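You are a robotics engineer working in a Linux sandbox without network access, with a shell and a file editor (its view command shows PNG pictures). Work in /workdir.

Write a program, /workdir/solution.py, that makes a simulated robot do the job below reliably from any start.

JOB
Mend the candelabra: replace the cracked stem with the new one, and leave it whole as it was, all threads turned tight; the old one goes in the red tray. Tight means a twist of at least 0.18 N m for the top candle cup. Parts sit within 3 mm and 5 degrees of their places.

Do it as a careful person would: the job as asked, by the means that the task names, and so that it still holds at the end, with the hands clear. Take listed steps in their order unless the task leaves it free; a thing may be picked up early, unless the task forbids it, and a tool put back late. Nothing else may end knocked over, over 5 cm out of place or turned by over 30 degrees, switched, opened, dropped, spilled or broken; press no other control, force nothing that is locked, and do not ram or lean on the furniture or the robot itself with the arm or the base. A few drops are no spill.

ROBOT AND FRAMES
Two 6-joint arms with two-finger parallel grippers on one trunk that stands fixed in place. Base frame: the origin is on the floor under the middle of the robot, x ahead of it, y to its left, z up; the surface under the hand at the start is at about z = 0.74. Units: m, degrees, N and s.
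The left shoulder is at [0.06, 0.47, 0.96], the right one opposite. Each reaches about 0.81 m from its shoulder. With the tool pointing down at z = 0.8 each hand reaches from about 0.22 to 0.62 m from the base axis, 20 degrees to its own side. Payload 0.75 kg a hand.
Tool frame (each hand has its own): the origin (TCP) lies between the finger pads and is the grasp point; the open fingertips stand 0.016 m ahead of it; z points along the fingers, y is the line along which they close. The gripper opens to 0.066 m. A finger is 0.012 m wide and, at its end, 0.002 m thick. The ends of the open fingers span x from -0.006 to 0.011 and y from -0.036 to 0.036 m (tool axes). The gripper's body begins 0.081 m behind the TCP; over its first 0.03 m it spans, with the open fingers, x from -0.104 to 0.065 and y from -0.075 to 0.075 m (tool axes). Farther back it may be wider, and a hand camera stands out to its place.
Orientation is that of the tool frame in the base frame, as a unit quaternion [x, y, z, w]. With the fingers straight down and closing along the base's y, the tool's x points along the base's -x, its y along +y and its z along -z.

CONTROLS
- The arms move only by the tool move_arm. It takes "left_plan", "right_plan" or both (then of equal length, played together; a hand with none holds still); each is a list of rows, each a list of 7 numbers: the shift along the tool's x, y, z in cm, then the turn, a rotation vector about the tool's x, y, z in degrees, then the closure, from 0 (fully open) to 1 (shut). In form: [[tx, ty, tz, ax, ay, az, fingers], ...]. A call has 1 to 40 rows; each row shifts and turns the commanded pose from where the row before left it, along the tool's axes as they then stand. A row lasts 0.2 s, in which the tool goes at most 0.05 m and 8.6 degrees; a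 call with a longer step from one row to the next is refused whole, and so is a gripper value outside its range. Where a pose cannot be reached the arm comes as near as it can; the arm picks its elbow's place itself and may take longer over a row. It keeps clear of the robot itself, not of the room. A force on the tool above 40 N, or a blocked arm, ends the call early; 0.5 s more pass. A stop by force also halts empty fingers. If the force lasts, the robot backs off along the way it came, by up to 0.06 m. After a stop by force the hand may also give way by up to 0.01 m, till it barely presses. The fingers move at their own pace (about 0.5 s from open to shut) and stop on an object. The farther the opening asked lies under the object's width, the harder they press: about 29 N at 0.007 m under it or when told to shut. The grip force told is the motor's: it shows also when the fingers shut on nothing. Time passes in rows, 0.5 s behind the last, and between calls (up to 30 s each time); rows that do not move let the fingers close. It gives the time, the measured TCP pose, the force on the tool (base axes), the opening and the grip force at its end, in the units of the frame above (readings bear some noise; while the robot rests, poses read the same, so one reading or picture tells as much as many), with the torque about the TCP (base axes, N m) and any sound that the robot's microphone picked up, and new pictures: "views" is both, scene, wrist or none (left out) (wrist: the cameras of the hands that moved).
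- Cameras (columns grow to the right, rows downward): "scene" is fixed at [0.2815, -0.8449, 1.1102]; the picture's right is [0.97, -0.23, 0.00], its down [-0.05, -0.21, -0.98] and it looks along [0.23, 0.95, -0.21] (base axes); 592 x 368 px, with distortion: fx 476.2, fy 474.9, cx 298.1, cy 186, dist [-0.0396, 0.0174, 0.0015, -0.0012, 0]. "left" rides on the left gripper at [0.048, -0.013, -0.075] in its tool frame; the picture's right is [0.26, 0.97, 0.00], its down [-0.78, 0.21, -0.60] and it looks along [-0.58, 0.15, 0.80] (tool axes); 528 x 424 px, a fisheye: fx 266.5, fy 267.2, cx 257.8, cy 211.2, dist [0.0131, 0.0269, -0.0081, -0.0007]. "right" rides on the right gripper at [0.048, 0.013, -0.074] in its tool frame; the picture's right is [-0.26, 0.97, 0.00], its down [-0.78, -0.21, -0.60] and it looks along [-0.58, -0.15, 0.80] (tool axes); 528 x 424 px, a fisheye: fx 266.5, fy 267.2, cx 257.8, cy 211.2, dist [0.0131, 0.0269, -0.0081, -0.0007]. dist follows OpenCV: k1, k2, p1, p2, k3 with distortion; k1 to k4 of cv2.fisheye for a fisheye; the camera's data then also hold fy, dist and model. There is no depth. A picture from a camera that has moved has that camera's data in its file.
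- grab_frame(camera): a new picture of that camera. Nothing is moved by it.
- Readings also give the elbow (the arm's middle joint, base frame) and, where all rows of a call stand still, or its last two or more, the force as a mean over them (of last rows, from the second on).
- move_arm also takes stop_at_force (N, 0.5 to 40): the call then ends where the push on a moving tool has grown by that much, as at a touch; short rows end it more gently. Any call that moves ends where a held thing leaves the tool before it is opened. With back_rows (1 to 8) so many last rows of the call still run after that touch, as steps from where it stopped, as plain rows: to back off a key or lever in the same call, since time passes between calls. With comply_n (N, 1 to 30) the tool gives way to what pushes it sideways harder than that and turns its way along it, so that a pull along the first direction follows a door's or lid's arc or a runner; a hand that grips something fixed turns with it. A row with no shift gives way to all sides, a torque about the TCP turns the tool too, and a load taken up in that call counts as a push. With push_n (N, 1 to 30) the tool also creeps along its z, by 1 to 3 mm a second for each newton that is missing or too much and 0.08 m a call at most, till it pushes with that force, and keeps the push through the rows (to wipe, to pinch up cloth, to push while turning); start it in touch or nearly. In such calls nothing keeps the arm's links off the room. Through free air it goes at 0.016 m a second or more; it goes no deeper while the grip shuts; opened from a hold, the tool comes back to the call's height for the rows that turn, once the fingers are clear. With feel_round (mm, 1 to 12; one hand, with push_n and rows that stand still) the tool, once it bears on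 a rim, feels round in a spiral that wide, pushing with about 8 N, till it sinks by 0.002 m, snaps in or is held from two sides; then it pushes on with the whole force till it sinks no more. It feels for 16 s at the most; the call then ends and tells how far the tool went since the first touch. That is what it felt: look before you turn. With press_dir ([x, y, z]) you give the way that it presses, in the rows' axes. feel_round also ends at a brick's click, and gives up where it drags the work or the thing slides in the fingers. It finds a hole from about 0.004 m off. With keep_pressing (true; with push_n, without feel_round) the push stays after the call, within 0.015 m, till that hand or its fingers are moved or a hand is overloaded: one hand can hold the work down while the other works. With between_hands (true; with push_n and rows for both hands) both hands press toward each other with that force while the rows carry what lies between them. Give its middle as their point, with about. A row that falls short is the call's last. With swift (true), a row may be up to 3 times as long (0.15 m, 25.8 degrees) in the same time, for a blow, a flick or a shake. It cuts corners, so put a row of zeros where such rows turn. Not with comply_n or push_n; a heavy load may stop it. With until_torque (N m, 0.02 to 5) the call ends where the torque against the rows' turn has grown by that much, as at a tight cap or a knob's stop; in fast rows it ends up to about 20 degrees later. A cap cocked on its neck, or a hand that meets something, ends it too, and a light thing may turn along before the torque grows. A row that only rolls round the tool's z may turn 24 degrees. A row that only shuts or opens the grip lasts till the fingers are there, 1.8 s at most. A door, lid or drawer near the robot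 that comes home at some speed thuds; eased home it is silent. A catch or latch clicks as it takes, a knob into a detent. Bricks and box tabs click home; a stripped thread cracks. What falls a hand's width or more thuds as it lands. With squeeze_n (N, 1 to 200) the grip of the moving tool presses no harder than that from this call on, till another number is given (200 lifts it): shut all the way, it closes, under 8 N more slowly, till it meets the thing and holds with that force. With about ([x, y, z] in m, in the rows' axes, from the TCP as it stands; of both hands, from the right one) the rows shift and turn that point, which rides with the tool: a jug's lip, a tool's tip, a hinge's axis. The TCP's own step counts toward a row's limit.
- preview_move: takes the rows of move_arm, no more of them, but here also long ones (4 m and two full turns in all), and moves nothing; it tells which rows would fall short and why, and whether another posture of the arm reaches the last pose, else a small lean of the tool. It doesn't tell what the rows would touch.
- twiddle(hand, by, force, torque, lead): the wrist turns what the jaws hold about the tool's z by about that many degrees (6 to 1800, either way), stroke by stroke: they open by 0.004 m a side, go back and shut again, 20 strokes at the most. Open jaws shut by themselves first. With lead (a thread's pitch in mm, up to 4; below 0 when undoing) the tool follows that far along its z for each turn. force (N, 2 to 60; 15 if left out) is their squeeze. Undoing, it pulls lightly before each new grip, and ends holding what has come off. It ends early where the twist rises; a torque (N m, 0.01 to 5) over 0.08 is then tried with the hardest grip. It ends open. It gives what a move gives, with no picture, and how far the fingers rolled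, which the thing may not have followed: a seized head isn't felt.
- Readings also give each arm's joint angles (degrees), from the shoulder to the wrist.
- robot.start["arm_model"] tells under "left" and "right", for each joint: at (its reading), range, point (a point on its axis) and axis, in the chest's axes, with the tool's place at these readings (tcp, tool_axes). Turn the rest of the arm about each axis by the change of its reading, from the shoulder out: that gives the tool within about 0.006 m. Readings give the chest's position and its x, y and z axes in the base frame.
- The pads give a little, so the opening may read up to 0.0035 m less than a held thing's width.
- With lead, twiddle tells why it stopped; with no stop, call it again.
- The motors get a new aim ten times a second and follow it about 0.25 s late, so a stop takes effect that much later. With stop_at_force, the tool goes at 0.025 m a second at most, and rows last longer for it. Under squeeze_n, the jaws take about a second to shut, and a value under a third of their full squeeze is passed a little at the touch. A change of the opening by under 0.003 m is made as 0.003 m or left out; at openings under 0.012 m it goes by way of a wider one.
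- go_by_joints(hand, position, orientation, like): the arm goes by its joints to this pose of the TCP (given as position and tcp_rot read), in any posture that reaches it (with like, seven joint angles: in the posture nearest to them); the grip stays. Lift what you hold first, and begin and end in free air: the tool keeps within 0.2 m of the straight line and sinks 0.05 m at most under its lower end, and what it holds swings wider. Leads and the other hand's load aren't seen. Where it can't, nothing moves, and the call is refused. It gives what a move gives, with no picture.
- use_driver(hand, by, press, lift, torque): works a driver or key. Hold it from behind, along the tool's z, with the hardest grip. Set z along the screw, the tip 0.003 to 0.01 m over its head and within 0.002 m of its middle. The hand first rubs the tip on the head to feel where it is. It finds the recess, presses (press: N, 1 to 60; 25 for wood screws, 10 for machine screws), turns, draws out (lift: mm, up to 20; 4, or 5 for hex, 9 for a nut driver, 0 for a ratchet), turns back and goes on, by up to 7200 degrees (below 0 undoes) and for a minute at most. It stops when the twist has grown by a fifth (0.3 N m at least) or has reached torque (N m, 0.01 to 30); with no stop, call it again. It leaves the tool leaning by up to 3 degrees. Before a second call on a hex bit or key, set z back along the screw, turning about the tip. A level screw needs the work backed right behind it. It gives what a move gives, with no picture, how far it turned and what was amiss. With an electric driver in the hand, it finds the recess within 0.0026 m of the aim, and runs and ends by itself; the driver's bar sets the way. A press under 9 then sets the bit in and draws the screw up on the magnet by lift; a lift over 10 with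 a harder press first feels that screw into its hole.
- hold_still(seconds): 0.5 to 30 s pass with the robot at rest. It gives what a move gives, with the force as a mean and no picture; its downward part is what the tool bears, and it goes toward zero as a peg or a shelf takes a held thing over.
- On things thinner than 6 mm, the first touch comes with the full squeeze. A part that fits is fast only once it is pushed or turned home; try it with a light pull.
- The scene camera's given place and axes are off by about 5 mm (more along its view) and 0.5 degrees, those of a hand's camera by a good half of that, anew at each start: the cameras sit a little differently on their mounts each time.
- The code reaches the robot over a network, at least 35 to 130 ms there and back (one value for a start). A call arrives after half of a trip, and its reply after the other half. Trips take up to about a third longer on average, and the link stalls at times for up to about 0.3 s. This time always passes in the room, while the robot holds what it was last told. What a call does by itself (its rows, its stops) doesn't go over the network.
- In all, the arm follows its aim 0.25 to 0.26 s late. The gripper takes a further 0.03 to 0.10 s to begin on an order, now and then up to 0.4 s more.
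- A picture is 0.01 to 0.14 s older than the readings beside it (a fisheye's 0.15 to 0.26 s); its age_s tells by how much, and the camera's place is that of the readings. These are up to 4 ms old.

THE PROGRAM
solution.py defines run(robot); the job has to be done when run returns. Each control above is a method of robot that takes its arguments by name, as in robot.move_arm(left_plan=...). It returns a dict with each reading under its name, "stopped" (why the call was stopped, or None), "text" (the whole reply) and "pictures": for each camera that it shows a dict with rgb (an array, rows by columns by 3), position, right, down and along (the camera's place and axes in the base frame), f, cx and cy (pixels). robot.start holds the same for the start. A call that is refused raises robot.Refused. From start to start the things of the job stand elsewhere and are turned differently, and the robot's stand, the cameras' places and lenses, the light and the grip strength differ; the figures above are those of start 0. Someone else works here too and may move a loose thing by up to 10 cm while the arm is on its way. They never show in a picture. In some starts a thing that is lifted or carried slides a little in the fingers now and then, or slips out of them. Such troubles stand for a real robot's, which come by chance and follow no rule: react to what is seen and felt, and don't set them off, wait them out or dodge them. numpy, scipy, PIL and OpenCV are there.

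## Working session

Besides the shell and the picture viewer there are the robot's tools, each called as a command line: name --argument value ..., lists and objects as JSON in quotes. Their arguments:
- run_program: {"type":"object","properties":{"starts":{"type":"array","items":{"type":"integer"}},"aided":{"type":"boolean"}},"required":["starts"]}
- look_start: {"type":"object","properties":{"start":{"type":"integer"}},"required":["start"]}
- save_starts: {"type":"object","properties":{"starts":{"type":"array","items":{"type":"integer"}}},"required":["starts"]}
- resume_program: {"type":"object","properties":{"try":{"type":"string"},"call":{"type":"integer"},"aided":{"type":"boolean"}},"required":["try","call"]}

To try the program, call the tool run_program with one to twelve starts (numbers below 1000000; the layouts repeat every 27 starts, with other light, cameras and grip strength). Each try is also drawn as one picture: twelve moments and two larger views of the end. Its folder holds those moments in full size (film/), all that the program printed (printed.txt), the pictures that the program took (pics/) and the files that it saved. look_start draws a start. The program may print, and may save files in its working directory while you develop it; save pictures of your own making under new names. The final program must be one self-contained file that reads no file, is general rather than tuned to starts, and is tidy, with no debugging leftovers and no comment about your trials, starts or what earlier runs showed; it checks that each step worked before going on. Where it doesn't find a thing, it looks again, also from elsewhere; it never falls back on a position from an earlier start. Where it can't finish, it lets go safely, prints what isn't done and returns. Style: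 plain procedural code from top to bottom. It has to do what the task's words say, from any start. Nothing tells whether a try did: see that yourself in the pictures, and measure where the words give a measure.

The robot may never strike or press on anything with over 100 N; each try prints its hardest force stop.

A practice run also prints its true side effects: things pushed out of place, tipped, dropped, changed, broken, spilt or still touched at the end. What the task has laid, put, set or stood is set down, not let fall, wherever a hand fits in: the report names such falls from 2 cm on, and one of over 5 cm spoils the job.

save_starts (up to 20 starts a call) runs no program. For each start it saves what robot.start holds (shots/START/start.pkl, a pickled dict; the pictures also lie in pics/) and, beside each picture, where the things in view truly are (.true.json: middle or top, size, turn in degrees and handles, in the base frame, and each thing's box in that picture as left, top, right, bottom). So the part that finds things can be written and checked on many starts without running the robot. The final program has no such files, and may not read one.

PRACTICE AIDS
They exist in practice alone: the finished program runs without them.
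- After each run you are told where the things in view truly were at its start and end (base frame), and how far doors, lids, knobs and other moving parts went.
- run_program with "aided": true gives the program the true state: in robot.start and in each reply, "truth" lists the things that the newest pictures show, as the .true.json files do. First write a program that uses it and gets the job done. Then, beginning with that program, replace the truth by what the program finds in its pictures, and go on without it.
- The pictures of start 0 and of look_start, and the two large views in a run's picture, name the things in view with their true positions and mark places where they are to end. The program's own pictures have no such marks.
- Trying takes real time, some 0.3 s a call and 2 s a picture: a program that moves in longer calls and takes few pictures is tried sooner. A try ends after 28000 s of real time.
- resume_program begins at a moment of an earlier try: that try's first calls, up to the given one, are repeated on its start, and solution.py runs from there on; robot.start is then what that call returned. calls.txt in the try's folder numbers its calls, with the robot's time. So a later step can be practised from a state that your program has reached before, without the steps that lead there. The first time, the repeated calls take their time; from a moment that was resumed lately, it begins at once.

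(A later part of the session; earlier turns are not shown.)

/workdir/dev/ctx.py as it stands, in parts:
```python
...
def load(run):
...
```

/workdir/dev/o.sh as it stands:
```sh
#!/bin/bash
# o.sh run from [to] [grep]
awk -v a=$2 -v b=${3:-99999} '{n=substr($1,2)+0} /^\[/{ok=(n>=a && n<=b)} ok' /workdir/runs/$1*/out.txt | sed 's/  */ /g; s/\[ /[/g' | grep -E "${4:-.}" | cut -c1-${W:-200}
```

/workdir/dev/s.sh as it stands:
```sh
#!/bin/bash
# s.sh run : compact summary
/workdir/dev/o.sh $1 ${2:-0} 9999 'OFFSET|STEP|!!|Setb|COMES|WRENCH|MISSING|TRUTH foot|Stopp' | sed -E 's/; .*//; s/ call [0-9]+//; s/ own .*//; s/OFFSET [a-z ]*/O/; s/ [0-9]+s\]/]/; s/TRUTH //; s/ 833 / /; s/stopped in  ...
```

```bash
cd /workdir; echo 107; dev/o.sh 031_start107 316 328;  dev/o.sh 031_start107 126 131;  dev/o.sh 031_start107 166 171;  dev/o.sh 031_start107 418 426; echo 85;  dev/o.sh 031_start85 98 108; cat runs/031_start101/printed.txt | tail -30
```

```text
107
[316 550s] mv l 8 [491.8 317. 841.3] err [2.9 -2. 5.5] q [3. 32. 5.] F [0.4 -0.2 0.1] gap 65.9
[317 550s] fit#286 l blue1 [502.8 312.8 743.9] tilt [0.1 0.2] yaw 2 sc 0.86 sup 0.93 n 130
[318 552s] mv l 3 [492.9 316.7 817.5] err [-0.6 0.6 0.7] q [3. 29. 4.] F [-1.6 0.8 -0.6] gap 65.9
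[319 554s] mv l 5 [503.4 310.3 783.6] err [-0.3 -2.1 0.1] q [2. 24. 5.] F [-0.5 -0.3 -0.2] gap 65.9
[320 554s] fit#287 l blue1 [502.8 312.5 744.6] tilt [-1.8 0.5] yaw -0 sc 0.79 sup 0.87 n 215
[321 555s] mv l 1 [502. 311.5 783. ] err [-1.2 -1.3 0.1] q [3. 25. 4.] F [1.4 0. -1.5] gap 65.9
[322 557s] mv l 1 [503.5 311.1 783.6] err [-0.8 -1. 0.2] q [3. 25. 4.] F [1.5 0.3 0. ] gap 65.9
[323 558s] gap l 0 -> 51.2 [503.5 311.2 783.8]
[324 560s] mv l 5 [502.4 312.1 807. ] err [-1. 0.9 -2.2] q [3. 28. 4.] F [3.3 -0.5 -2.5] gap 51.2
[325 562s] !! stopped in row 7 (left hand): the held thing left the tool; the commanded pose is now the measured one ['heard: thud', 'stopped in row 7 (left hand): the held thing left the tool; the co
Setback: the new stem slipped out.
[326 563s] gap r 66.0 -> 65.9 [415.2 -281.6 1062.4]
[327 564s] mv r 1 [414.8 -282.2 1061.2] err [1.5 -0.2 1.2] q [0. 61. -1.] F [1.2 -0.3 -0.2] gap 65.9
[328 565s] gap l 66.0 -> 65.6 [503.3 309.9 1005.6]
[126 218s] mv l 3 [420.2 55.4 960.9] err [-0.6 -0. -0.9] q [3. 62. 5.] F [-1.1 1.3 0.2] gap 65.9
[127 220s] mv l 5 [429. 46.3 928.3] err [1.2 -1. -0.2] q [3. 58. 5.] F [1.8 -2.6 -0.7] gap 65.9
[128 220s] fit#169 l brass1 [429. 46.2 907.6] tilt [0.5 -0.8] yaw -10 sc 0.91 sup 0.95 n 173
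[129 222s] gap l 0 -> 54.4 [428.9 46.3 928.3]
[130 223s] !! stopped in row 7 (left hand): the held thing left the tool; the commanded pose is now the measured one ['stopped in row 7 (left hand): the held thing left the tool; the commanded pose is
Setback: the drip pan slipped out.
[131 224s] gap r 66.0 -> 65.9 [416.2 -284.7 1062.9]
[166 276s] mv l 1 [429.3 45.1 926.6] err [0.3 0. -0.4] q [3. 58. 5.] F [2.2 -3.8 0.6] gap 65.9
[167 277s] gap l 0 -> 54.1 [429. 45.4 926.7]
[168 279s] mv l 6 [426.4 45.8 957.3] err [-2.5 0.4 -2. ] q [3. 63. 5.] F [0.7 -1. -1.9] gap 54.1
[169 281s] mv l 2 [424.7 46.3 998.1] err [-1.7 0.5 -1.9] q [3. 70. 5.] F [3.6 -2.4 0.3] gap 54.1
[170 284s] !! stopped in row 13 (left hand): the held thing left the tool; the commanded pose is now the measured one ['heard: thud', 'stopped in row 13 (left hand): the held thing left the tool; the 
Setback: the drip pan slipped out.
[171 285s] gap r 66.0 -> 65.9 [413.5 -284.2 1062. ]
[418 702s] mv l 5 [406.7 263.7 760.9] err [-0.4 2.9 -3.8] q [3. 40. -122.] F [-0.8 0.6 -0.3] gap 65.6
[419 702s] TRUTH new 484 283 766 y-12 t90
[419 702s] fit#486 l brass1 [408.4 258.9 743.7] tilt [-0.2 0. ] yaw 96 sc 0.81 sup 0.87 n 128
[420 703s] mv l 1 [410.3 260.9 763.3] err [3.3 -1.5 0.6] q [3. 41. -123.] F [-0.2 -0.1 0.2] gap 65.6
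[421 704s] mv l 1 [407. 260.9 762.1] err [-0.4 -1. -0.7] q [3. 41. -123.] F [-0.9 -0.4 0.1] gap 65.6
[422 705s] mv l 1 [408.2 261.9 762.3] err [0.5 0.4 -0.4] q [3. 41. -123.] F [0.7 -1.3 -0.4] gap 65.6
[423 706s] gap l 0 -> 34.6 [408.7 262.8 762.3]
[424 708s] mv l 5 [407.6 263.9 783.4] err [-1.2 1. -5.1] q [3. 44. -123.] F [0.6 -0.8 -2.1] gap 34.6
[425 710s] !! stopped in row 6 (left hand): the held thing left the tool; the commanded pose is now the measured one ['stopped in row 6 (left hand): the held thing left the tool; the commanded pose is
Setback: the collar slipped out.
[426 711s] gap r 66.0 -> 65.9 [449.9 -262.5 1099.9]
85
[98 171s] mv l 1 [438.3 164.9 949.6] err [-0.6 -0.1 0.9] q [-0. 80. 161.] F [-2. 1.6 -0.8] gap 65.9
[99 174s] gap l 0 -> 29.4 [438.5 164.9 950. ]
[100 178s] roll -153.62 lag -0.43 [439. 165.5 950.8] F [-2.1 1.8 0.1] Tr 0.02 gap 29.2
[101 179s] gap l 0 -> 28.6 [439. 165.5 950.7]
[102 180s] mv l 3 [441.2 163.7 959.3] err [0.5 -0.4 -0.4] q [-0. 80. -154.] F [-0.7 0.4 -0.9] gap 28.6
[102 180s] COMES True
[103 182s] !! stopped in row 5 (left hand): the held thing left the tool; the commanded pose is now the measured one ['stopped in row 5 (left hand): the held thing left the tool; the commanded pose is
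Setback: the candle cup slipped out.
[104 183s] gap r 66.0 -> 65.9 [414.2 -282.7 1059.3]
[105 184s] mv r 1 [412.6 -283.5 1059.6] err [-0.6 -1.3 -0.4] q [-1. 63. 4.] F [-0.7 -1. -1.5] gap 65.9
[106 185s] gap l 66.0 -> 65.9 [441.2 163.7 976.2]
[107 187s] mv l 1 [443.1 163.2 1006.5] err [1.8 -0.5 6.5] q [-0. 87. -154.] F [-0.9 0.6 -1.8] gap 65.9
[108 192s] mv l 23 [418.7 438.3 1043.5] err [0.1 -0.3 3.5] q [-2. 42. 4.] F [1.3 -0.4 -0.8] gap 65.9
Setback: the new stem is not where it was.
Setback: the new stem is not where it was.
Stopped: there were too many setbacks. Not done: put on the new stem, put on the collar, put on the arm piece, put on the ball, put on the drip pan, put on the candle cup, tighten the candle cup, check all parts up to the candle cup.
 real 1111 s cpu 75
```

```bash
cd /workdir; ls runs/031_start107 runs/031_start107/film | head -50; for s in 88 105 94 81; do echo "=== $s"; dev/s.sh 031_start$s | grep -E "Setb|!!" | cut -c1-600; done; cat dev/ctx.py
```

```text
runs/031_start107:
calls.txt
film
film.png
fits.pkl
log.pkl
out.txt
pics
printed.txt
snap.txt
snaps.pkl
solution.py

runs/031_start107/film:
00_0s.png
01_48s.png
02_81s.png
03_116s.png
04_146s.png
05_203s.png
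06_256s.png
07_355s.png
08_441s.png
09_607s.png
10_711s.png
11_812s.png
=== 88
[401] STEP 12 mount ['drip pan'] [412] !!  the held thing left the tool Setback: the drip pan slipped out. [455] O[-3. -2.6 -4.7] across 0.9 [459] O[-3.7 -6.3 7.1] across -0.8 
[502] STEP 14 tighten ['candle cup'] [504] foot 476 168 y-39 t0 [541] foot 476 168 y-40 t0 [543] !!  the torque grew by the amount asked [546] foot 474 168 y-41 t0 [560] WRENCH [0.1 0.18 0.19 0.22 0.25 0.3 0.37] 
=== 105
[158] STEP 5 put_aside ['arm piece'] [178] !!  the held thing left the tool Setback: the arm piece slipped out. [185] foot 375 127 y56 t0 
[234] STEP 6 put_aside ['collar'] [247] !!  the held thing left the tool Setback: the collar slipped out. 
[383] STEP 9 mount ['collar'] [402] O[-2.9 -1.1 -10.3] across 1.9 [409] O[-0.9 -2.3 8.4] across -0.5 [411] !! None ["right hand out of reach, approached as far as the arm can: row 1 (row 1: the arm can't take that pose from this posture 
[556] STEP 14 tighten ['candle cup'] [558] foot 374 127 y55 t0 [570] foot 375 127 y55 t0 [575] foot 374 127 y55 t0 [581] foot 375 127 y55 t0 [599] !!  the torque grew by the amount asked [621] WRENCH [0.05 0.14 0.16 0.15 0.18 0.21 0.22 0.24 0.23 0.18 0.18 0.23 0.31 0.38] 
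=== 94
[479] STEP 14 tighten ['candle cup'] [481] foot 380 -7 y-70 t0 [520] !!  the torque grew by the amount asked [523] foot 378 -8 y-72 t0 Setback: the candle cup is not between the fingers. [545] !! None ["left hand out of reach, approached as far as the arm can: row 5 (row 5: the arm can't take that pose from this posture 
=== 81
[245] STEP 8 mount ['new stem'] Setback: the new stem is not where it was. [332] O[-7.2 6.2 -7.1] across 9.3 [338] O[4.3 4.8 0.3] across -1.6 [343] O[6.9 9. 9.2] across -1.9 [350] foot 400 207 y2 t0 
[506] STEP 14 tighten ['candle cup'] [519] foot 400 206 y2 t0 [524] foot 399 206 y1 t0 [529] foot 399 206 y0 t0 [534] foot 398 206 y0 t0 [539] foot 398 205 y0 t0 [545] foot 398 205 y-1 t0 [547] !!  the torque grew by the amount asked [570] WRENCH [0.07 0.14 0.15 0.16 0.17 0.18 0.21 0.19 0.22 0.3 0.29 0.27 0.29 0.33 0.39] 
# load(run): replays the survey of a run offline; returns job, L and view(i) for the picture of call i
import sys, glob, pickle, io, contextlib, os
sys.path.insert(0,'/workdir/dev')
for f in sorted(glob.glob('/workdir/src/*.py')): exec(compile(open(f).read(), f, 'exec'))
from fits import draw, sheet
np.set_printoptions(suppress=True, precision=2, linewidth=200)
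def say(*a): print(*a)
def mm(v): return (np.asarray(v)*1000).round(1)
def dg(v): return (np.asarray(v)/DEG).round(2)
def load(run):
    d=glob.glob('/workdir/runs/%s*'%run)[0]; L=pickle.load(open(d+'/log.pkl','rb'))
    class R:
        start=L[0][2]; n=0
        def __getattr__(s,name):
            def call(**k): s.n+=1; assert L[s.n][0]==name; return L[s.n][2]
            return call
    S=pickle.load(open(d+'/snaps.pkl','rb')) if os.path.exists(d+'/snaps.pkl') else {}
    S.pop(0,None)
    if os.path.exists(d+'/job.pkl') or S:
        job=new_job(R()); c=pickle.load(open(d+'/job.pkl','rb')) if os.path.exists(d+'/job.pkl') else pickle.loads(S[min(S)][1])
        for k in ('left','right','foot','tray','room','headroom'): setattr(job,k,getattr(c,k))
        job.branches.rot=c.branches.rot; job.new.pos=c.new.pos
    else:
        job=new_job(R()); survey(job); job.left.robot=job.right.robot=None; pickle.dump(job,open(d+'/job.pkl','wb'))
    def view(i):
        cam=L[i][1]['camera']; arm=getattr(job,cam)
        for a in (job.left,job.right): take_readings(a,[e[2] for e in L[:i] if a.name+'_plan' in e[1] or e[0]=='start'][-1])
        return as_view(arm,L[i][2]['pictures'][cam])
    return job,L,view
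def truth(L,i,name):
    for e in L[i::-1]:
        for t in e[2].get('truth') or []:
            if name in t['name']: return t
def show(v,shape,pos,rot=UPRIGHT,label='',blockers=(),half=None): return draw(v.picture['rgb'],outline(v,placed(shape,pos,rot),blockers).pixels,label,half)
def ff(f): return '%s tilt %s yaw %.1f sc %.2f sup %.2f n %d'%(mm(f.pos),dg(f.rot[:2,2]).round(1),bearing(f.rot[:,0])/DEG,f.score,f.support,f.count)

import re
def logged(run,tag):
    out=[]
    for l in open(glob.glob('/workdir/runs/%s*/out.txt'%run)[0]):
        m=re.match(r'\[(\d+) .*fit#\d+ \w (\w+) \[([^]]*)\].*yaw (\S+) sc (\S+)',l)
        if m and m[2]==tag: out.append((int(m[1]),np.array(m[3].split(),float)*MM,float(m[4])*DEG,float(m[5])))
    return out
```

View /workdir/runs/031_start107/film.png

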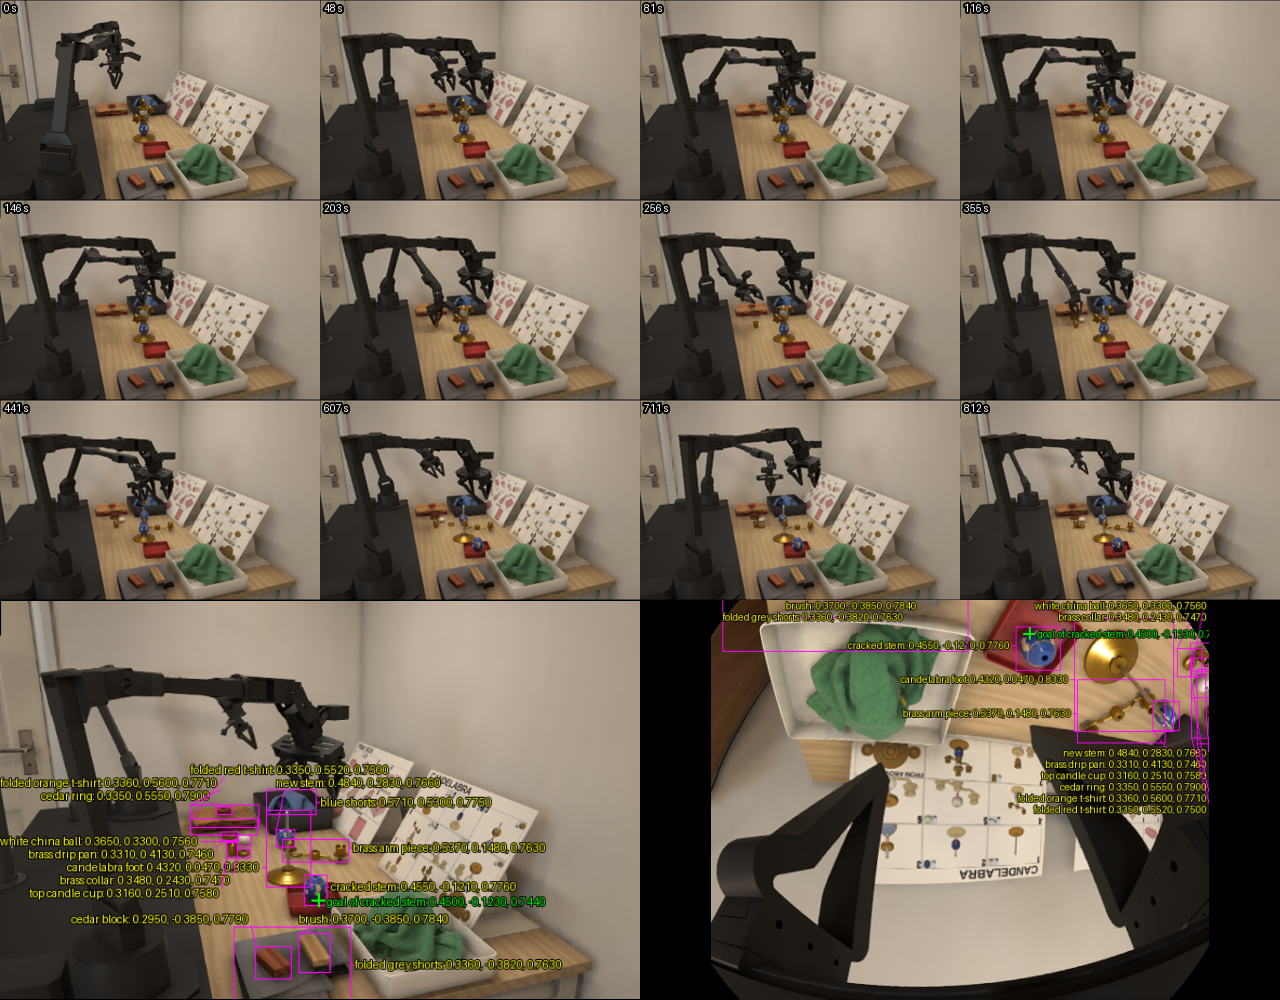

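```bash
cd /workdir; echo 88; dev/o.sh 031_start88 408 412 'mv|gap|!!';  echo 105; dev/o.sh 031_start105 175 178 'mv|gap|!!'; dev/o.sh 031_start105 244 247 'mv|gap|!!'; echo 94; dev/o.sh 031_start94 518 530; echo 81; dev/o.sh 031_start81 245 275 'fit|TRUTH|Setb|MISS'; python3 - <<'E'
import pickle
L=pickle.load(open('/workdir/runs/031_start107/log.pkl','rb'))
for t in L[0][2]['truth']: print(t)
E
```

```text
88
[409 744s] mv l 1 [636.1 327.8 761.4] err [0.3 -0.1 0.4] q [-2. 43. 5.] F [-1.4 0.7 -1.1] gap 65.9
[410 746s] gap l 0 -> 54.7 [636.3 327. 761.6]
[411 748s] mv l 5 [636.1 326.3 788.4] err [-0.3 -0.6 -1.5] q [-1. 46. 4.] F [0.5 0.2 -0.6] gap 54.7
[412 749s] !! stopped in row 4 (left hand): the held thing left the tool; the commanded pose is now the measured one ['stopped in row 4 (left hand): the held thing left the tool; the commanded pose is
105
[175 311s] mv l 5 [374.4 126.8 867.5] err [-0.7 -0.7 -0.3] q [-2. 41. -1.] F [0.9 -0.4 0.1] gap 65.4
[177 314s] gap l 0 -> 29.4 [375.1 127.6 867.9]
[178 317s] !! stopped in row 9 (left hand): the held thing left the tool; the commanded pose is now the measured one ['stopped in row 9 (left hand): the held thing left the tool; the commanded pose is
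[244 438s] mv l 1 [369.5 133.3 850.2] err [-1. 2.3 -1. ] q [-2. 34. 0.] F [0. 1.4 -0.3] gap 65.4
[245 439s] mv l 1 [371.2 130.9 851.3] err [0. -0.1 -0. ] q [-2. 35. -0.] F [0.2 0.4 0.4] gap 65.4
[246 440s] gap l 0 -> 33.9 [371.7 130.4 851.5]
[247 444s] !! stopped in row 18 (left hand): the held thing left the tool; the commanded pose is now the measured one ['stopped in row 18 (left hand): the held thing left the tool; the commanded pose 
94
[518 936s] TRUTH cup 380 -7 934 y41 t0
[518 936s] fit#378 l brass1 [375.4 -8.1 907. ] tilt [0.4 -0.8] yaw -8 sc 0.79 sup 0.85 n 83
[518 936s] fit#379 l brass3 [376.2 -9.8 916.8] tilt [1. -0.3] yaw 162 sc 0.83 sup 0.88 n 181
[519 938s] gap l 0 -> 29.3 [375.6 -6.7 942.4]
[520 943s] !! stopped in row 12 (left hand): the torque grew by the amount asked; the commanded pose is now the measured one ['stopped in row 12 (left hand): the torque grew by the amount asked; the c
[520 943s] roll 77.08 lag 0.0 [374.3 -8.4 941.9] F [5. -6.7 2.2] Tr -0.02 gap 29.8
[521 944s] gap l 44.5 -> 44.6 [374.4 -8.4 941.9]
[522 945s] roll -25.83 lag 0.12 [375.4 -7.8 944.1] F [2.7 -2.6 1.4] Tr -0.01 gap 44.6
[523 945s] TRUTH foot 378 -8 833 y-72 t0; new 379 -9 800 y-119 t0; collar 378 -8 840 y-72 t0; piece 378 -8 870 y-71 t0; ball 378 -9 887 y-72 t0; pan 378 -8 909 y-72 t0; cup 378 -8 933 y164 t0
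[523 945s] fit#380 l brass1 [375.2 -9.3 911.5] tilt [-0.2 0.1] yaw -8 sc 0.73 sup 0.70 n 90
[523 945s] fit#381 l brass1 [376.1 -8.5 905. ] tilt [-0.1 0.1] yaw -8 sc 0.56 sup 0.58 n 93
[523 945s] fit#382 l brass3 [376.6 -12. 929. ] tilt [-0.6 -0. ] yaw -71 sc 0.30 sup 0.35 n 199
[523 945s] fit#383 l brass3 [374.8 -9.3 927.7] tilt [-0.3 0.2] yaw -68 sc 0.23 sup 0.29 n 201
Setback: the candle cup is not between the fingers.
[524 947s] gap r 66.0 -> 65.7 [416.2 -283.8 1059.8]
[525 948s] mv r 1 [415.3 -283.9 1058.9] err [2.2 -1.7 -1.1] q [4. 61. -2.] F [0.7 0.8 0.6] gap 65.7
[526 949s] gap l 66.0 -> 65.6 [374.9 -7.3 942. ]
[527 950s] mv l 2 [376.9 -7.4 1012.8] err [2. -0.1 12.8] q [-3. 88. -26.] F [2.3 -2.6 1.9] gap 65.6
[528 954s] mv l 13 [415.5 439.9 1043. ] err [-3.1 1.3 3. ] q [-4. 44. 3.] F [2.2 -0.8 0.6] gap 65.6
[529 956s] mv l 8 [256.9 288.8 1083.2] err [-3.7 -0.6 3.2] q [-3. 83. 1.] F [-0.9 1.4 -2.1] gap 65.6
81
[247 462s] fit#207 l red1 [512.1 -67.8 739.8] tilt [0. -0.1] yaw 5 sc 0.83 sup 0.95 n 56
[247 462s] fit#208 l blue1 [519.9 359.7 735. ] tilt [-0. 0.] yaw 0 sc 0.85 sup 0.95 n 39
[247 462s] fit#209 l brass1 [441.4 55.1 739.3] tilt [0. -0.] yaw -10 sc 0.91 sup 1.00 n 22
[247 462s] fit#210 l brass17 [583.8 199.6 738. ] tilt [-0. -0.] yaw -28 sc 0.73 sup 0.80 n 96
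[247 462s] fit#211 l white1 [337.2 451.1 740.5] tilt [-0. -0.] yaw 32 sc 0.96 sup 1.00 n 31
[247 462s] fit#212 l brass1 [523.8 57.9 740.9] tilt [0. -0.] yaw -2 sc 0.95 sup 1.00 n 30
[247 462s] fit#213 l brass3 [374.7 380.6 742.7] tilt [0. 0.] yaw -34 sc 0.71 sup 0.84 n 40
[250 468s] TRUTH new 574 277 773 y-69 t0
[250 468s] fit#214 l blue1 [521.1 345.9 741.2] tilt [-0. 0.] yaw -0 sc 0.07 sup 0.11 n 120
[250 468s] fit#215 l blue1 [520.3 360.4 738.8] tilt [-0. 0.] yaw 0 sc 0.03 sup 0.06 n 126
Setback: the new stem is not where it was.
[271 496s] fit#216 r red1 [512.3 -67.8 741.2] tilt [-0. 0.1] yaw 6 sc 0.91 sup 0.94 n 100
[271 496s] fit#217 r red1 [514.4 -65.6 739.1] tilt [-0.2 -0. ] yaw 6 sc 0.91 sup 0.99 n 92
[271 496s] fit#218 r red1 [511.7 -66.5 742.3] tilt [0. -0.] yaw 6 sc 0.87 sup 0.92 n 93
[271 496s] fit#219 r brass1 [442. 56.2 740.7] tilt [0. 0.] yaw -10 sc 0.96 sup 1.00 n 29
[271 496s] fit#220 l brass1 [441.8 54.1 739.7] tilt [0. -0.] yaw -10 sc 0.93 sup 1.00 n 27
[271 496s] fit#221 l brass1 [441.8 54.8 738.4] tilt [0. -0.] yaw -10 sc 0.91 sup 1.00 n 25
[271 496s] fit#222 l brass17 [582.7 200.7 738.6] tilt [-0. 0.] yaw -28 sc 0.81 sup 0.91 n 122
[271 496s] fit#223 l brass17 [586.4 198.4 736.8] tilt [0. -0.] yaw -28 sc 0.73 sup 0.81 n 107
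[271 496s] fit#224 l brass17 [584.3 197.6 738.6] tilt [-0.1 0.1] yaw -28 sc 0.77 sup 0.88 n 94
[271 496s] fit#225 l white1 [338. 451.3 740.3] tilt [0. -0.] yaw 32 sc 0.95 sup 1.00 n 31
[271 496s] fit#226 r white1 [345.4 474.4 741.3] tilt [-0. 0.] yaw 32 sc 0.49 sup 0.50 n 18
[271 496s] fit#227 r white1 [335.9 451.6 741.9] tilt [-0. -0.] yaw 32 sc 0.66 sup 0.73 n 19
[271 496s] fit#228 r white1 [337.5 459.4 740.1] tilt [-0. -0.] yaw 32 sc 0.58 sup 0.66 n 19
[271 496s] fit#229 r white1 [337. 453.5 742.4] tilt [0. -0.] yaw 32 sc 0.62 sup 0.76 n 19
[271 496s] fit#230 r brass1 [523.9 57.5 742.4] tilt [0. 0.] yaw -1 sc 0.95 sup 1.00 n 38
[271 496s] fit#231 l brass1 [524.4 59.4 741.1] tilt [0. -0.] yaw -2 sc 0.94 sup 1.00 n 36
[271 496s] fit#232 l brass1 [522.7 58.1 742.8] tilt [0. -0.] yaw -1 sc 0.94 sup 1.00 n 36
[271 496s] fit#233 l brass3 [376.1 380.8 741.4] tilt [0. 0.] yaw -35 sc 0.68 sup 0.79 n 39
[271 496s] fit#234 r brass3 [380.8 394.9 732.1] tilt [-0. -0.] yaw -35 sc 0.87 sup 0.95 n 22
[271 496s] fit#235 r brass3 [376.4 385.6 740.6] tilt [0. 0.] yaw -35 sc 0.87 sup 0.95 n 22
[271 496s] fit#236 l brass2 [397.1 209. 743.7] tilt [0.1 -0. ] yaw -0 sc 0.93 sup 0.98 n 112
[271 496s] fit#237 l brass2 [399.1 209.5 742.5] tilt [0.1 -0.1] yaw -0 sc 0.91 sup 0.96 n 104
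[271 496s] fit#238 l brass2 [399.6 210.4 742.1] tilt [0. -0.1] yaw 0 sc 0.86 sup 0.96 n 86
[275 502s] fit#239 l blue1 [381.9 220. 771.6] tilt [-0. 0.] yaw -0 sc 0.32 sup 0.51 n 62
[275 502s] fit#240 l blue1 [397.5 210.2 770.7] tilt [-0. 0.] yaw 0 sc 0.14 sup 0.23 n 60
[275 502s] fit#241 l blue1 [372.6 208.9 780.9] tilt [-0. -0.] yaw -0 sc 0.32 sup 0.53 n 52
[275 502s] fit#242 l blue1 [396.7 207.8 770.1] tilt [0. -0.] yaw -0 sc 0.17 sup 0.28 n 47
[275 502s] fit#243 l blue1 [375.1 222.7 786.8] tilt [0. -0.] yaw 0 sc 0.35 sup 0.58 n 49
[275 502s] fit#244 l blue1 [398. 207.9 769.2] tilt [-0. -0.] yaw -0 sc 0.21 sup 0.36 n 44
[275 502s] fit#245 l blue1 [581. 274.8 734.7] tilt [-0. -0.] yaw 0 sc 0.84 sup 1.00 n 45
[275 502s] fit#246 l blue1 [582.7 278.4 735.1] tilt [-0. 0.] yaw 0 sc 0.82 sup 0.93 n 46
[275 502s] fit#247 l blue1 [579.7 278.6 730.9] tilt [-0. 0.] yaw -0 sc 0.84 sup 0.93 n 45
[275 502s] fit#248 l blue1 [599.4 270.9 731.7] tilt [-0. -0.] yaw -0 sc 0.37 sup 0.40 n 44
[275 502s] fit#249 l blue1 [609.6 280.1 737.9] tilt [-0. -0.] yaw -0 sc 0.18 sup 0.28 n 44
[275 502s] fit#250 l blue1 [596.7 264.8 752.4] tilt [0. 0.] yaw -0 sc 0.36 sup 0.43 n 46
[275 502s] fit#251 l blue1 [607.5 279. 742.7] tilt [0. -0.] yaw -0 sc 0.19 sup 0.26 n 45
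[275 502s] fit#252 l blue1 [596.7 279.5 736.9] tilt [-0. -0.] yaw 0 sc 0.37 sup 0.43 n 43
[275 502s] fit#253 l blue1 [611.7 282.3 736.5] tilt [-0. 0.] yaw -0 sc 0.36 sup 0.48 n 43
[275 502s] fit#254 l blue1 [586.5 508. 748.9] tilt [0. -0.] yaw 0 sc 0.27 sup 0.29 n 49
[275 502s] fit#255 l blue1 [590.4 496.2 738.9] tilt [-0. 0.] yaw -0 sc 0.11 sup 0.13 n 48
[275 502s] fit#256 l blue1 [583.4 498.6 735.1] tilt [0. -0.] yaw 0 sc 0.26 sup 0.28 n 43
[275 502s] fit#257 l blue1 [591.7 498.7 739.8] tilt [-0. 0.] yaw 0 sc 0.19 sup 0.18 n 43
[275 502s] fit#258 l blue1 [583.1 498.2 744.1] tilt [0. 0.] yaw -0 sc 0.43 sup 0.56 n 43
[275 502s] fit#259 l blue1 [583.6 498.5 743.5] tilt [0. 0.] yaw -0 sc 0.43 sup 0.56 n 43
[275 502s] fit#260 l blue1 [506.5 541.8 750.4] tilt [-0. -0.] yaw 0 sc 0.24 sup 0.30 n 53
[275 502s] fit#261 l blue1 [491.6 548.1 737.1] tilt [0. -0.] yaw 0 sc 0.16 sup 0.19 n 52
[275 502s] fit#262 l blue1 [499.9 561.7 731. ] tilt [-0. 0.] yaw -0 sc 0.27 sup 0.28 n 43
[275 502s] fit#263 l blue1 [489.9 547.4 738.5] tilt [-0. 0.] yaw 0 sc 0.28 sup 0.32 n 44
[275 502s] fit#264 l blue1 [472.6 535.3 744.4] tilt [0. -0.] yaw 0 sc 0.21 sup 0.29 n 38
[275 502s] fit#265 l blue1 [485.4 545.1 739.6] tilt [-0. 0.] yaw -0 sc 0.14 sup 0.19 n 37
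[275 502s] fit#266 l blue1 [576.5 293.7 733.8] tilt [-0. -0.] yaw -0 sc 0.19 sup 0.20 n 46
[275 502s] fit#267 l blue1 [591.4 311.2 741.5] tilt [0. -0.] yaw -0 sc 0.12 sup 0.23 n 47
[275 502s] fit#268 l blue1 [589.9 290.6 738.3] tilt [0. -0.] yaw 0 sc 0.27 sup 0.38 n 46
[275 502s] fit#269 l blue1 [589. 307. 738.9] tilt [-0. -0.] yaw -0 sc 0.14 sup 0.22 n 46
[275 502s] fit#270 l blue1 [580.9 292.3 731.9] tilt [-0. 0.] yaw -0 sc 0.29 sup 0.42 n 45
[275 502s] fit#271 l blue1 [590.4 313.4 740.7] tilt [0. 0.] yaw -0 sc 0.13 sup 0.22 n 45
{'name': 'candelabra foot', 'centre': [0.432, 0.046, 0.833], 'size': [0.116, 0.116, 0.186], 'yaw': 48.0, 'tilt': 0, 'foot_top_z': [0.74, 0.925]}
{'name': 'new stem', 'centre': [0.503, 0.314, 0.773], 'size': [0.052, 0.052, 0.065], 'yaw': -52.0, 'tilt': 0, 'foot_top_z': [0.74, 0.805]}
{'name': 'brass collar', 'centre': [0.432, 0.046, 0.84], 'size': [0.036, 0.036, 0.014], 'yaw': 48.0, 'tilt': 0, 'foot_top_z': [0.833, 0.847]}
{'name': 'brass arm piece', 'centre': [0.432, 0.046, 0.87], 'size': [0.194, 0.042, 0.049], 'yaw': 48.0, 'tilt': 0, 'foot_top_z': [0.846, 0.894]}
{'name': 'white china ball', 'centre': [0.432, 0.046, 0.887], 'size': [0.04, 0.04, 0.032], 'yaw': 48.0, 'tilt': 0, 'foot_top_z': [0.871, 0.903]}
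{'name': 'brass drip pan', 'centre': [0.432, 0.046, 0.909], 'size': [0.056, 0.056, 0.012], 'yaw': 48.0, 'tilt': 0, 'foot_top_z': [0.903, 0.915]}
{'name': 'top candle cup', 'centre': [0.432, 0.046, 0.933], 'size': [0.032, 0.03, 0.036], 'yaw': 48.0, 'tilt': 0, 'foot_top_z': [0.915, 0.951]}
{'name': 'cracked stem', 'centre': [0.432, 0.046, 0.8], 'size': [0.052, 0.052, 0.065], 'yaw': 48.0, 'tilt': 0, 'foot_top_z': [0.768, 0.833]}
{'name': 'scrap tray', 'top': [0.448, -0.124, 0.744], 'size': [0.114, 0.114], 'yaw': -100.0}
{'name': 'red tray', 'centre': [0.448, -0.124, 0.754], 'size': [0.12, 0.12, 0.028], 'yaw': -100.0, 'tilt': 0, 'foot_top_z': [0.74, 0.768]}
{'name': 'cedar block', 'centre': [0.295, -0.385, 0.779], 'size': [0.07, 0.035, 0.018], 'yaw': -73.0, 'tilt': 0, 'foot_top_z': [0.77, 0.788]}
{'name': 'brush', 'centre': [0.37, -0.385, 0.784], 'size': [0.09, 0.033, 0.027], 'yaw': -88.0, 'tilt': 0, 'foot_top_z': [0.77, 0.797]}
{'name': 'folded grey shorts', 'centre': [0.336, -0.382, 0.763], 'size': [0.223, 0.2, 0.015], 'yaw': -89.0, 'tilt': 0, 'foot_top_z': [0.755, 0.77]}
{'name': 'folded black shorts', 'centre': [0.323, -0.392, 0.747], 'size': [0.223, 0.2, 0.015], 'yaw': -91.0, 'tilt': 0, 'foot_top_z': [0.737, 0.756]}
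```

```bash
cd /workdir; python3 - <<'E'
import pickle, numpy as np, cv2
def pics(run, lo, hi):
    L=pickle.load(open('/workdir/runs/%s/log.pkl'%run,'rb'))
    return [(i,e[1]['camera'],e[2]['pictures'][e[1]['camera']]['rgb'],e[2].get('truth')) for i,e in enumerate(L) if e[0]=='grab_frame' and lo<=i<=hi]
P=pics('031_start85',103,135)
for i,c,im,t in P: print(i,c,[x for x in t if 'cup' in x['name']])
ims=[p[2] for p in P][-2:]+[P[0][2],P[3][2]]
out=np.vstack([np.hstack(ims[:2]),np.hstack(ims[2:])])
cv2.imwrite('dev/m.png',out[...,::-1])
L=pickle.load(open('/workdir/runs/031_start85/log.pkl','rb'))
print(L[0][2]['arm_model']['left']['range'])
E
```

```text
110 left [{'name': 'top candle cup', 'centre': [0.429, 0.158, 0.937], 'size': [0.032, 0.03, 0.036], 'yaw': 51.0, 'tilt': 39, 'foot_top_z': [0.91, 0.964]}]
112 left [{'name': 'top candle cup', 'centre': [0.429, 0.158, 0.937], 'size': [0.032, 0.03, 0.036], 'yaw': 51.0, 'tilt': 39, 'foot_top_z': [0.91, 0.964]}]
114 left [{'name': 'top candle cup', 'centre': [0.429, 0.158, 0.937], 'size': [0.032, 0.03, 0.036], 'yaw': 51.0, 'tilt': 39, 'foot_top_z': [0.91, 0.964]}]
116 left [{'name': 'top candle cup', 'centre': [0.429, 0.158, 0.937], 'size': [0.032, 0.03, 0.036], 'yaw': 51.0, 'tilt': 39, 'foot_top_z': [0.91, 0.964]}]
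118 left [{'name': 'top candle cup', 'centre': [0.429, 0.158, 0.937], 'size': [0.032, 0.03, 0.036], 'yaw': 51.0, 'tilt': 39, 'foot_top_z': [0.91, 0.964]}]
120 right [{'name': 'top candle cup', 'centre': [0.429, 0.158, 0.937], 'size': [0.032, 0.03, 0.036], 'yaw': 51.0, 'tilt': 39, 'foot_top_z': [0.91, 0.964]}]
122 right [{'name': 'top candle cup', 'centre': [0.429, 0.158, 0.937], 'size': [0.032, 0.03, 0.036], 'yaw': 51.0, 'tilt': 39, 'foot_top_z': [0.91, 0.964]}]
124 right [{'name': 'top candle cup', 'centre': [0.429, 0.158, 0.937], 'size': [0.032, 0.03, 0.036], 'yaw': 51.0, 'tilt': 39, 'foot_top_z': [0.91, 0.964]}]
126 left [{'name': 'top candle cup', 'centre': [0.429, 0.158, 0.937], 'size': [0.032, 0.03, 0.036], 'yaw': 51.0, 'tilt': 39, 'foot_top_z': [0.91, 0.964]}]
128 left [{'name': 'top candle cup', 'centre': [0.429, 0.158, 0.937], 'size': [0.032, 0.03, 0.036], 'yaw': 51.0, 'tilt': 39, 'foot_top_z': [0.91, 0.964]}]
130 left [{'name': 'top candle cup', 'centre': [0.429, 0.158, 0.937], 'size': [0.032, 0.03, 0.036], 'yaw': 51.0, 'tilt': 39, 'foot_top_z': [0.91, 0.964]}]
132 left [{'name': 'top candle cup', 'centre': [0.429, 0.158, 0.937], 'size': [0.032, 0.03, 0.036], 'yaw': 51.0, 'tilt': 39, 'foot_top_z': [0.91, 0.964]}]
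134 left [{'name': 'top candle cup', 'centre': [0.429, 0.158, 0.937], 'size': [0.032, 0.03, 0.036], 'yaw': 51.0, 'tilt': 39, 'foot_top_z': [0.91, 0.964]}]
[[-175.0, 175.0], [-104.0, 70.0], [0.0, 0.0], [2.0, 178.0], [-175.0, 175.0], [-105.0, 126.0], [-175.0, 175.0]]
```

View /workdir/dev/m.png

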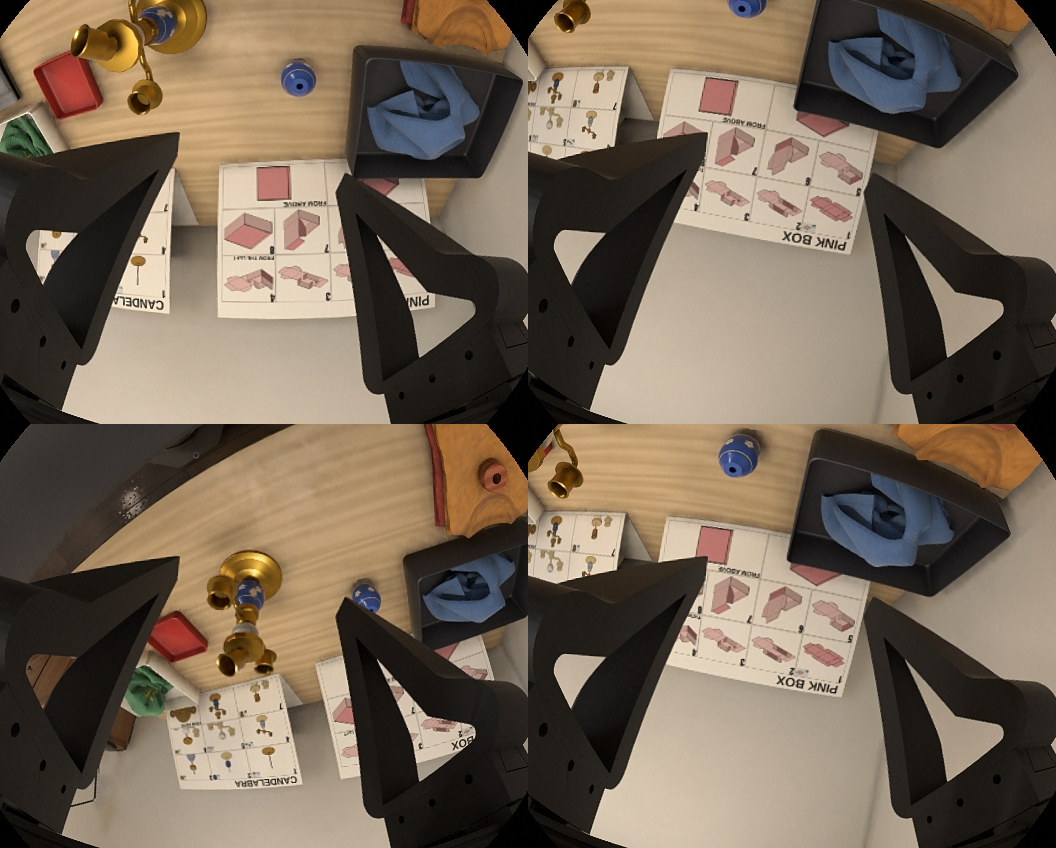

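```bash
cd /workdir; cp -r src dev/src_v5
cat dev/ed.py dev/fits.py; sed -n 1,40p dev/replay.py; nproc; python3 - <<'E'
import pickle
L=pickle.load(open('/workdir/runs/031_start85/log.pkl','rb'))
print(L[0][2]['arm_model']['left'])
E
```

```text
def sub(p, a, b):
    s=open(p).read(); assert s.count(a)==1,(p,a,s.count(a)); open(p,'w').write(s.replace(a,b))
def between(p, a, b, new):
    s=open(p).read(); i=s.index(a); j=s.index(b,i) if b else len(s); open(p,'w').write(s[:i]+new+s[j:])
A,B,C,D,J=['/workdir/src/%s.py'%n for n in ('a_arm','b_vision','c_survey','d_handle','e_job')]
# usage: fits.py run cols scale idx...   (idx: fit number, or cN for the picture of call N)
import sys, pickle, numpy as np, cv2
def draw(im, px, label, half=None):
    im = np.clip(im, 0, 255).astype(np.uint8)
    if len(px): c = (px.min(0)+px.max(0))/2; r = half or np.ptp(px, axis=0).max()/2*1.15+15
    else: c = np.array([im.shape[1]/2, im.shape[0]/2]); r = half or im.shape[1]/2
    s = 290/r*(-1 if im.shape[1] == 528 else 1); M = np.array([[s, 0, 290-c[0]*s], [0, s, 290-c[1]*s]])
    out = cv2.warpAffine(im, M, (580, 580), flags=cv2.INTER_CUBIC)
    for p in px@M[:, :2].T+M[:, 2]: cv2.circle(out, (int(round(p[0])), int(round(p[1]))), 1, (0, 255, 0), -1)
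    cv2.putText(out, label, (5, 24), 0, 0.8, (255, 255, 0), 2); return out
def sheet(ims, cols, scale):
    while len(ims) % cols: ims.append(np.zeros_like(ims[0]))
    W = np.vstack([np.hstack(ims[i:i+cols]) for i in range(0, len(ims), cols)])
    cv2.imwrite('/workdir/dev/m.png', cv2.resize(W, None, fx=scale, fy=scale, interpolation=cv2.INTER_AREA)[..., ::-1])
if __name__ == '__main__':
    import glob
    d = glob.glob('/workdir/runs/%s*' % sys.argv[1])[0]; L = pickle.load(open(d+'/log.pkl', 'rb')); F = pickle.load(open(d+'/fits.pkl', 'rb')); ims = []
    for a in sys.argv[4:]:
        if a[0] in 'cz':
            for c, p in L[int(a[1:])][2]['pictures'].items(): ims.append(draw(p['rgb'], np.zeros((0, 2)), a, 110 if a[0] == 'z' else None))
        else:
            for im, px in F[int(a)][1]: ims.append(draw(L[im[0]][2]['pictures'][im[1]]['rgb'] if isinstance(im, tuple) else im, px, a))
    sheet(ims, int(sys.argv[2]), float(sys.argv[3]))
# replay(run, upto, hook): replays a run with its own solution.py; returns its globals and the job
import sys, glob, pickle, io, contextlib
def replay(run, upto=10**6, patch=None):
    d=glob.glob('/workdir/runs/%s*'%run)[0]; G={'__name__':'sol'}
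    exec(compile(open(d+'/solution.py').read(),'sol','exec'),G)
    jobs=[]; nj=G['new_job']
    def new_job(r): jobs.append(nj(r)); return jobs[-1]
    G['new_job']=new_job
    if patch: patch(G)
    with contextlib.redirect_stdout(io.StringIO()): G['run'](None,(d.split('/')[-1],upto))
    job=jobs[0]; job.left.robot=job.right.robot=None
    return G,job
if __name__=='__main__':
    G,job=replay(sys.argv[1],int(sys.argv[2])); pickle.dump(job,open('/workdir/dev/job_%s_%s.pkl'%tuple(sys.argv[1:3]),'wb'))
2
{'at': [39.3, 1.94, 0.0, 86.52, 0.12, 92.35, 39.15], 'range': [[-175.0, 175.0], [-104.0, 70.0], [0.0, 0.0], [2.0, 178.0], [-175.0, 175.0], [-105.0, 126.0], [-175.0, 175.0]], 'point': [[0.06, 0.47, -0.048], [0.06, 0.47, 0.0], [0.06, 0.47, 0.0], [0.1139, 0.4259, 0.2978], [0.2686, 0.2993, 0.3032], [0.346, 0.2359, 0.3059], [0.3447, 0.2367, 0.2012]], 'axis': [[0.0, 0.0, -1.0], [0.6333, 0.7739, 0.0], [0.0, 0.0, 0.0], [0.6333, 0.7739, 0.0], [-0.7736, 0.6331, -0.0269], [0.6334, 0.7739, -0.0022], [0.0122, -0.0072, 0.9999]], 'slides': [False, False, False, False, False, False, False], 'tcp': [0.3436, 0.2374, 0.1062], 'tool_axes': [[-0.9999, 0.0018, 0.0115], [0.0019, 1.0, 0.0072], [-0.0114, 0.0072, -0.9999]]}
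```

```bash
cd /workdir; dev/o.sh 031_start86 0 999 'fit.* (white1|brass3)' | awk '{print $1,$3,$4,$5,$NF}' | tr '\n' ';' | cut -c1-1800; echo; grep -l preview runs/*/calls.txt | head; grep -h -m3 -A3 -i "preview" runs/02[4-6]*/printed.txt | head -20
```

```text
[27 fit#105 l brass3 117;[27 fit#106 l brass3 112;[30 fit#109 l brass3 139;[35 fit#112 l brass3 139;[57 fit#115 l brass3 173;[62 fit#118 l brass3 175;[68 fit#121 l brass3 154;[73 fit#124 l brass3 172;[80 fit#127 l brass3 173;[85 fit#130 l brass3 172;[94 fit#132 l brass3 116;[97 fit#135 l brass3 160;[102 fit#138 l brass3 171;[111 fit#141 l brass3 174;[124 fit#142 l brass3 152;[124 fit#143 l brass3 151;[124 fit#144 l brass3 147;[124 fit#145 l brass3 133;[124 fit#146 l brass3 106;[124 fit#147 l brass3 106;[124 fit#148 l brass3 107;[124 fit#149 l brass3 114;[124 fit#150 l brass3 117;[124 fit#151 l brass3 106;[124 fit#152 l brass3 144;[124 fit#153 l brass3 140;[124 fit#154 l brass3 154;[124 fit#155 l brass3 162;[124 fit#156 l brass3 152;[124 fit#157 l brass3 150;[124 fit#158 l brass3 147;[124 fit#159 l brass3 148;[124 fit#160 l brass3 149;[124 fit#161 l brass3 147;[124 fit#162 l brass3 157;[124 fit#163 l brass3 152;[124 fit#164 l brass3 126;[124 fit#165 l brass3 144;[124 fit#166 l brass3 117;[124 fit#167 l brass3 144;[131 fit#168 l brass3 29;[131 fit#169 l brass3 29;[151 fit#173 l brass3 28;[154 fit#174 l white1 77;[157 fit#175 l white1 122;[166 fit#176 l white1 123;[173 fit#177 l white1 33;[173 fit#178 l brass3 27;[201 fit#185 l white1 33;[201 fit#186 l brass3 27;[222 fit#191 l white1 33;[222 fit#192 l brass3 27;[222 fit#193 l brass3 27;[266 fit#224 l white1 33;[266 fit#225 l brass3 28;[266 fit#226 l brass3 28;[383 fit#260 l white1 90;[386 fit#261 l white1 131;[394 fit#262 l white1 120;[397 fit#265 r white1 46;[404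 fit#267 r white1 45;[409 fit#269 r white1 44;[416 fit#270 l white1 84;[464 fit#284 l brass3 109;[467 fit#285 l brass3 157;[467 fit#286 l brass3 156;[475 fit#287 l brass3 145;[475 fit#288 l brass3 144;[475 fit#289 l brass3 148;[475 fit#290 l brass3 126;[475 fit#29

runs/025_start98/calls.txt
runs/026_start98/calls.txt
```

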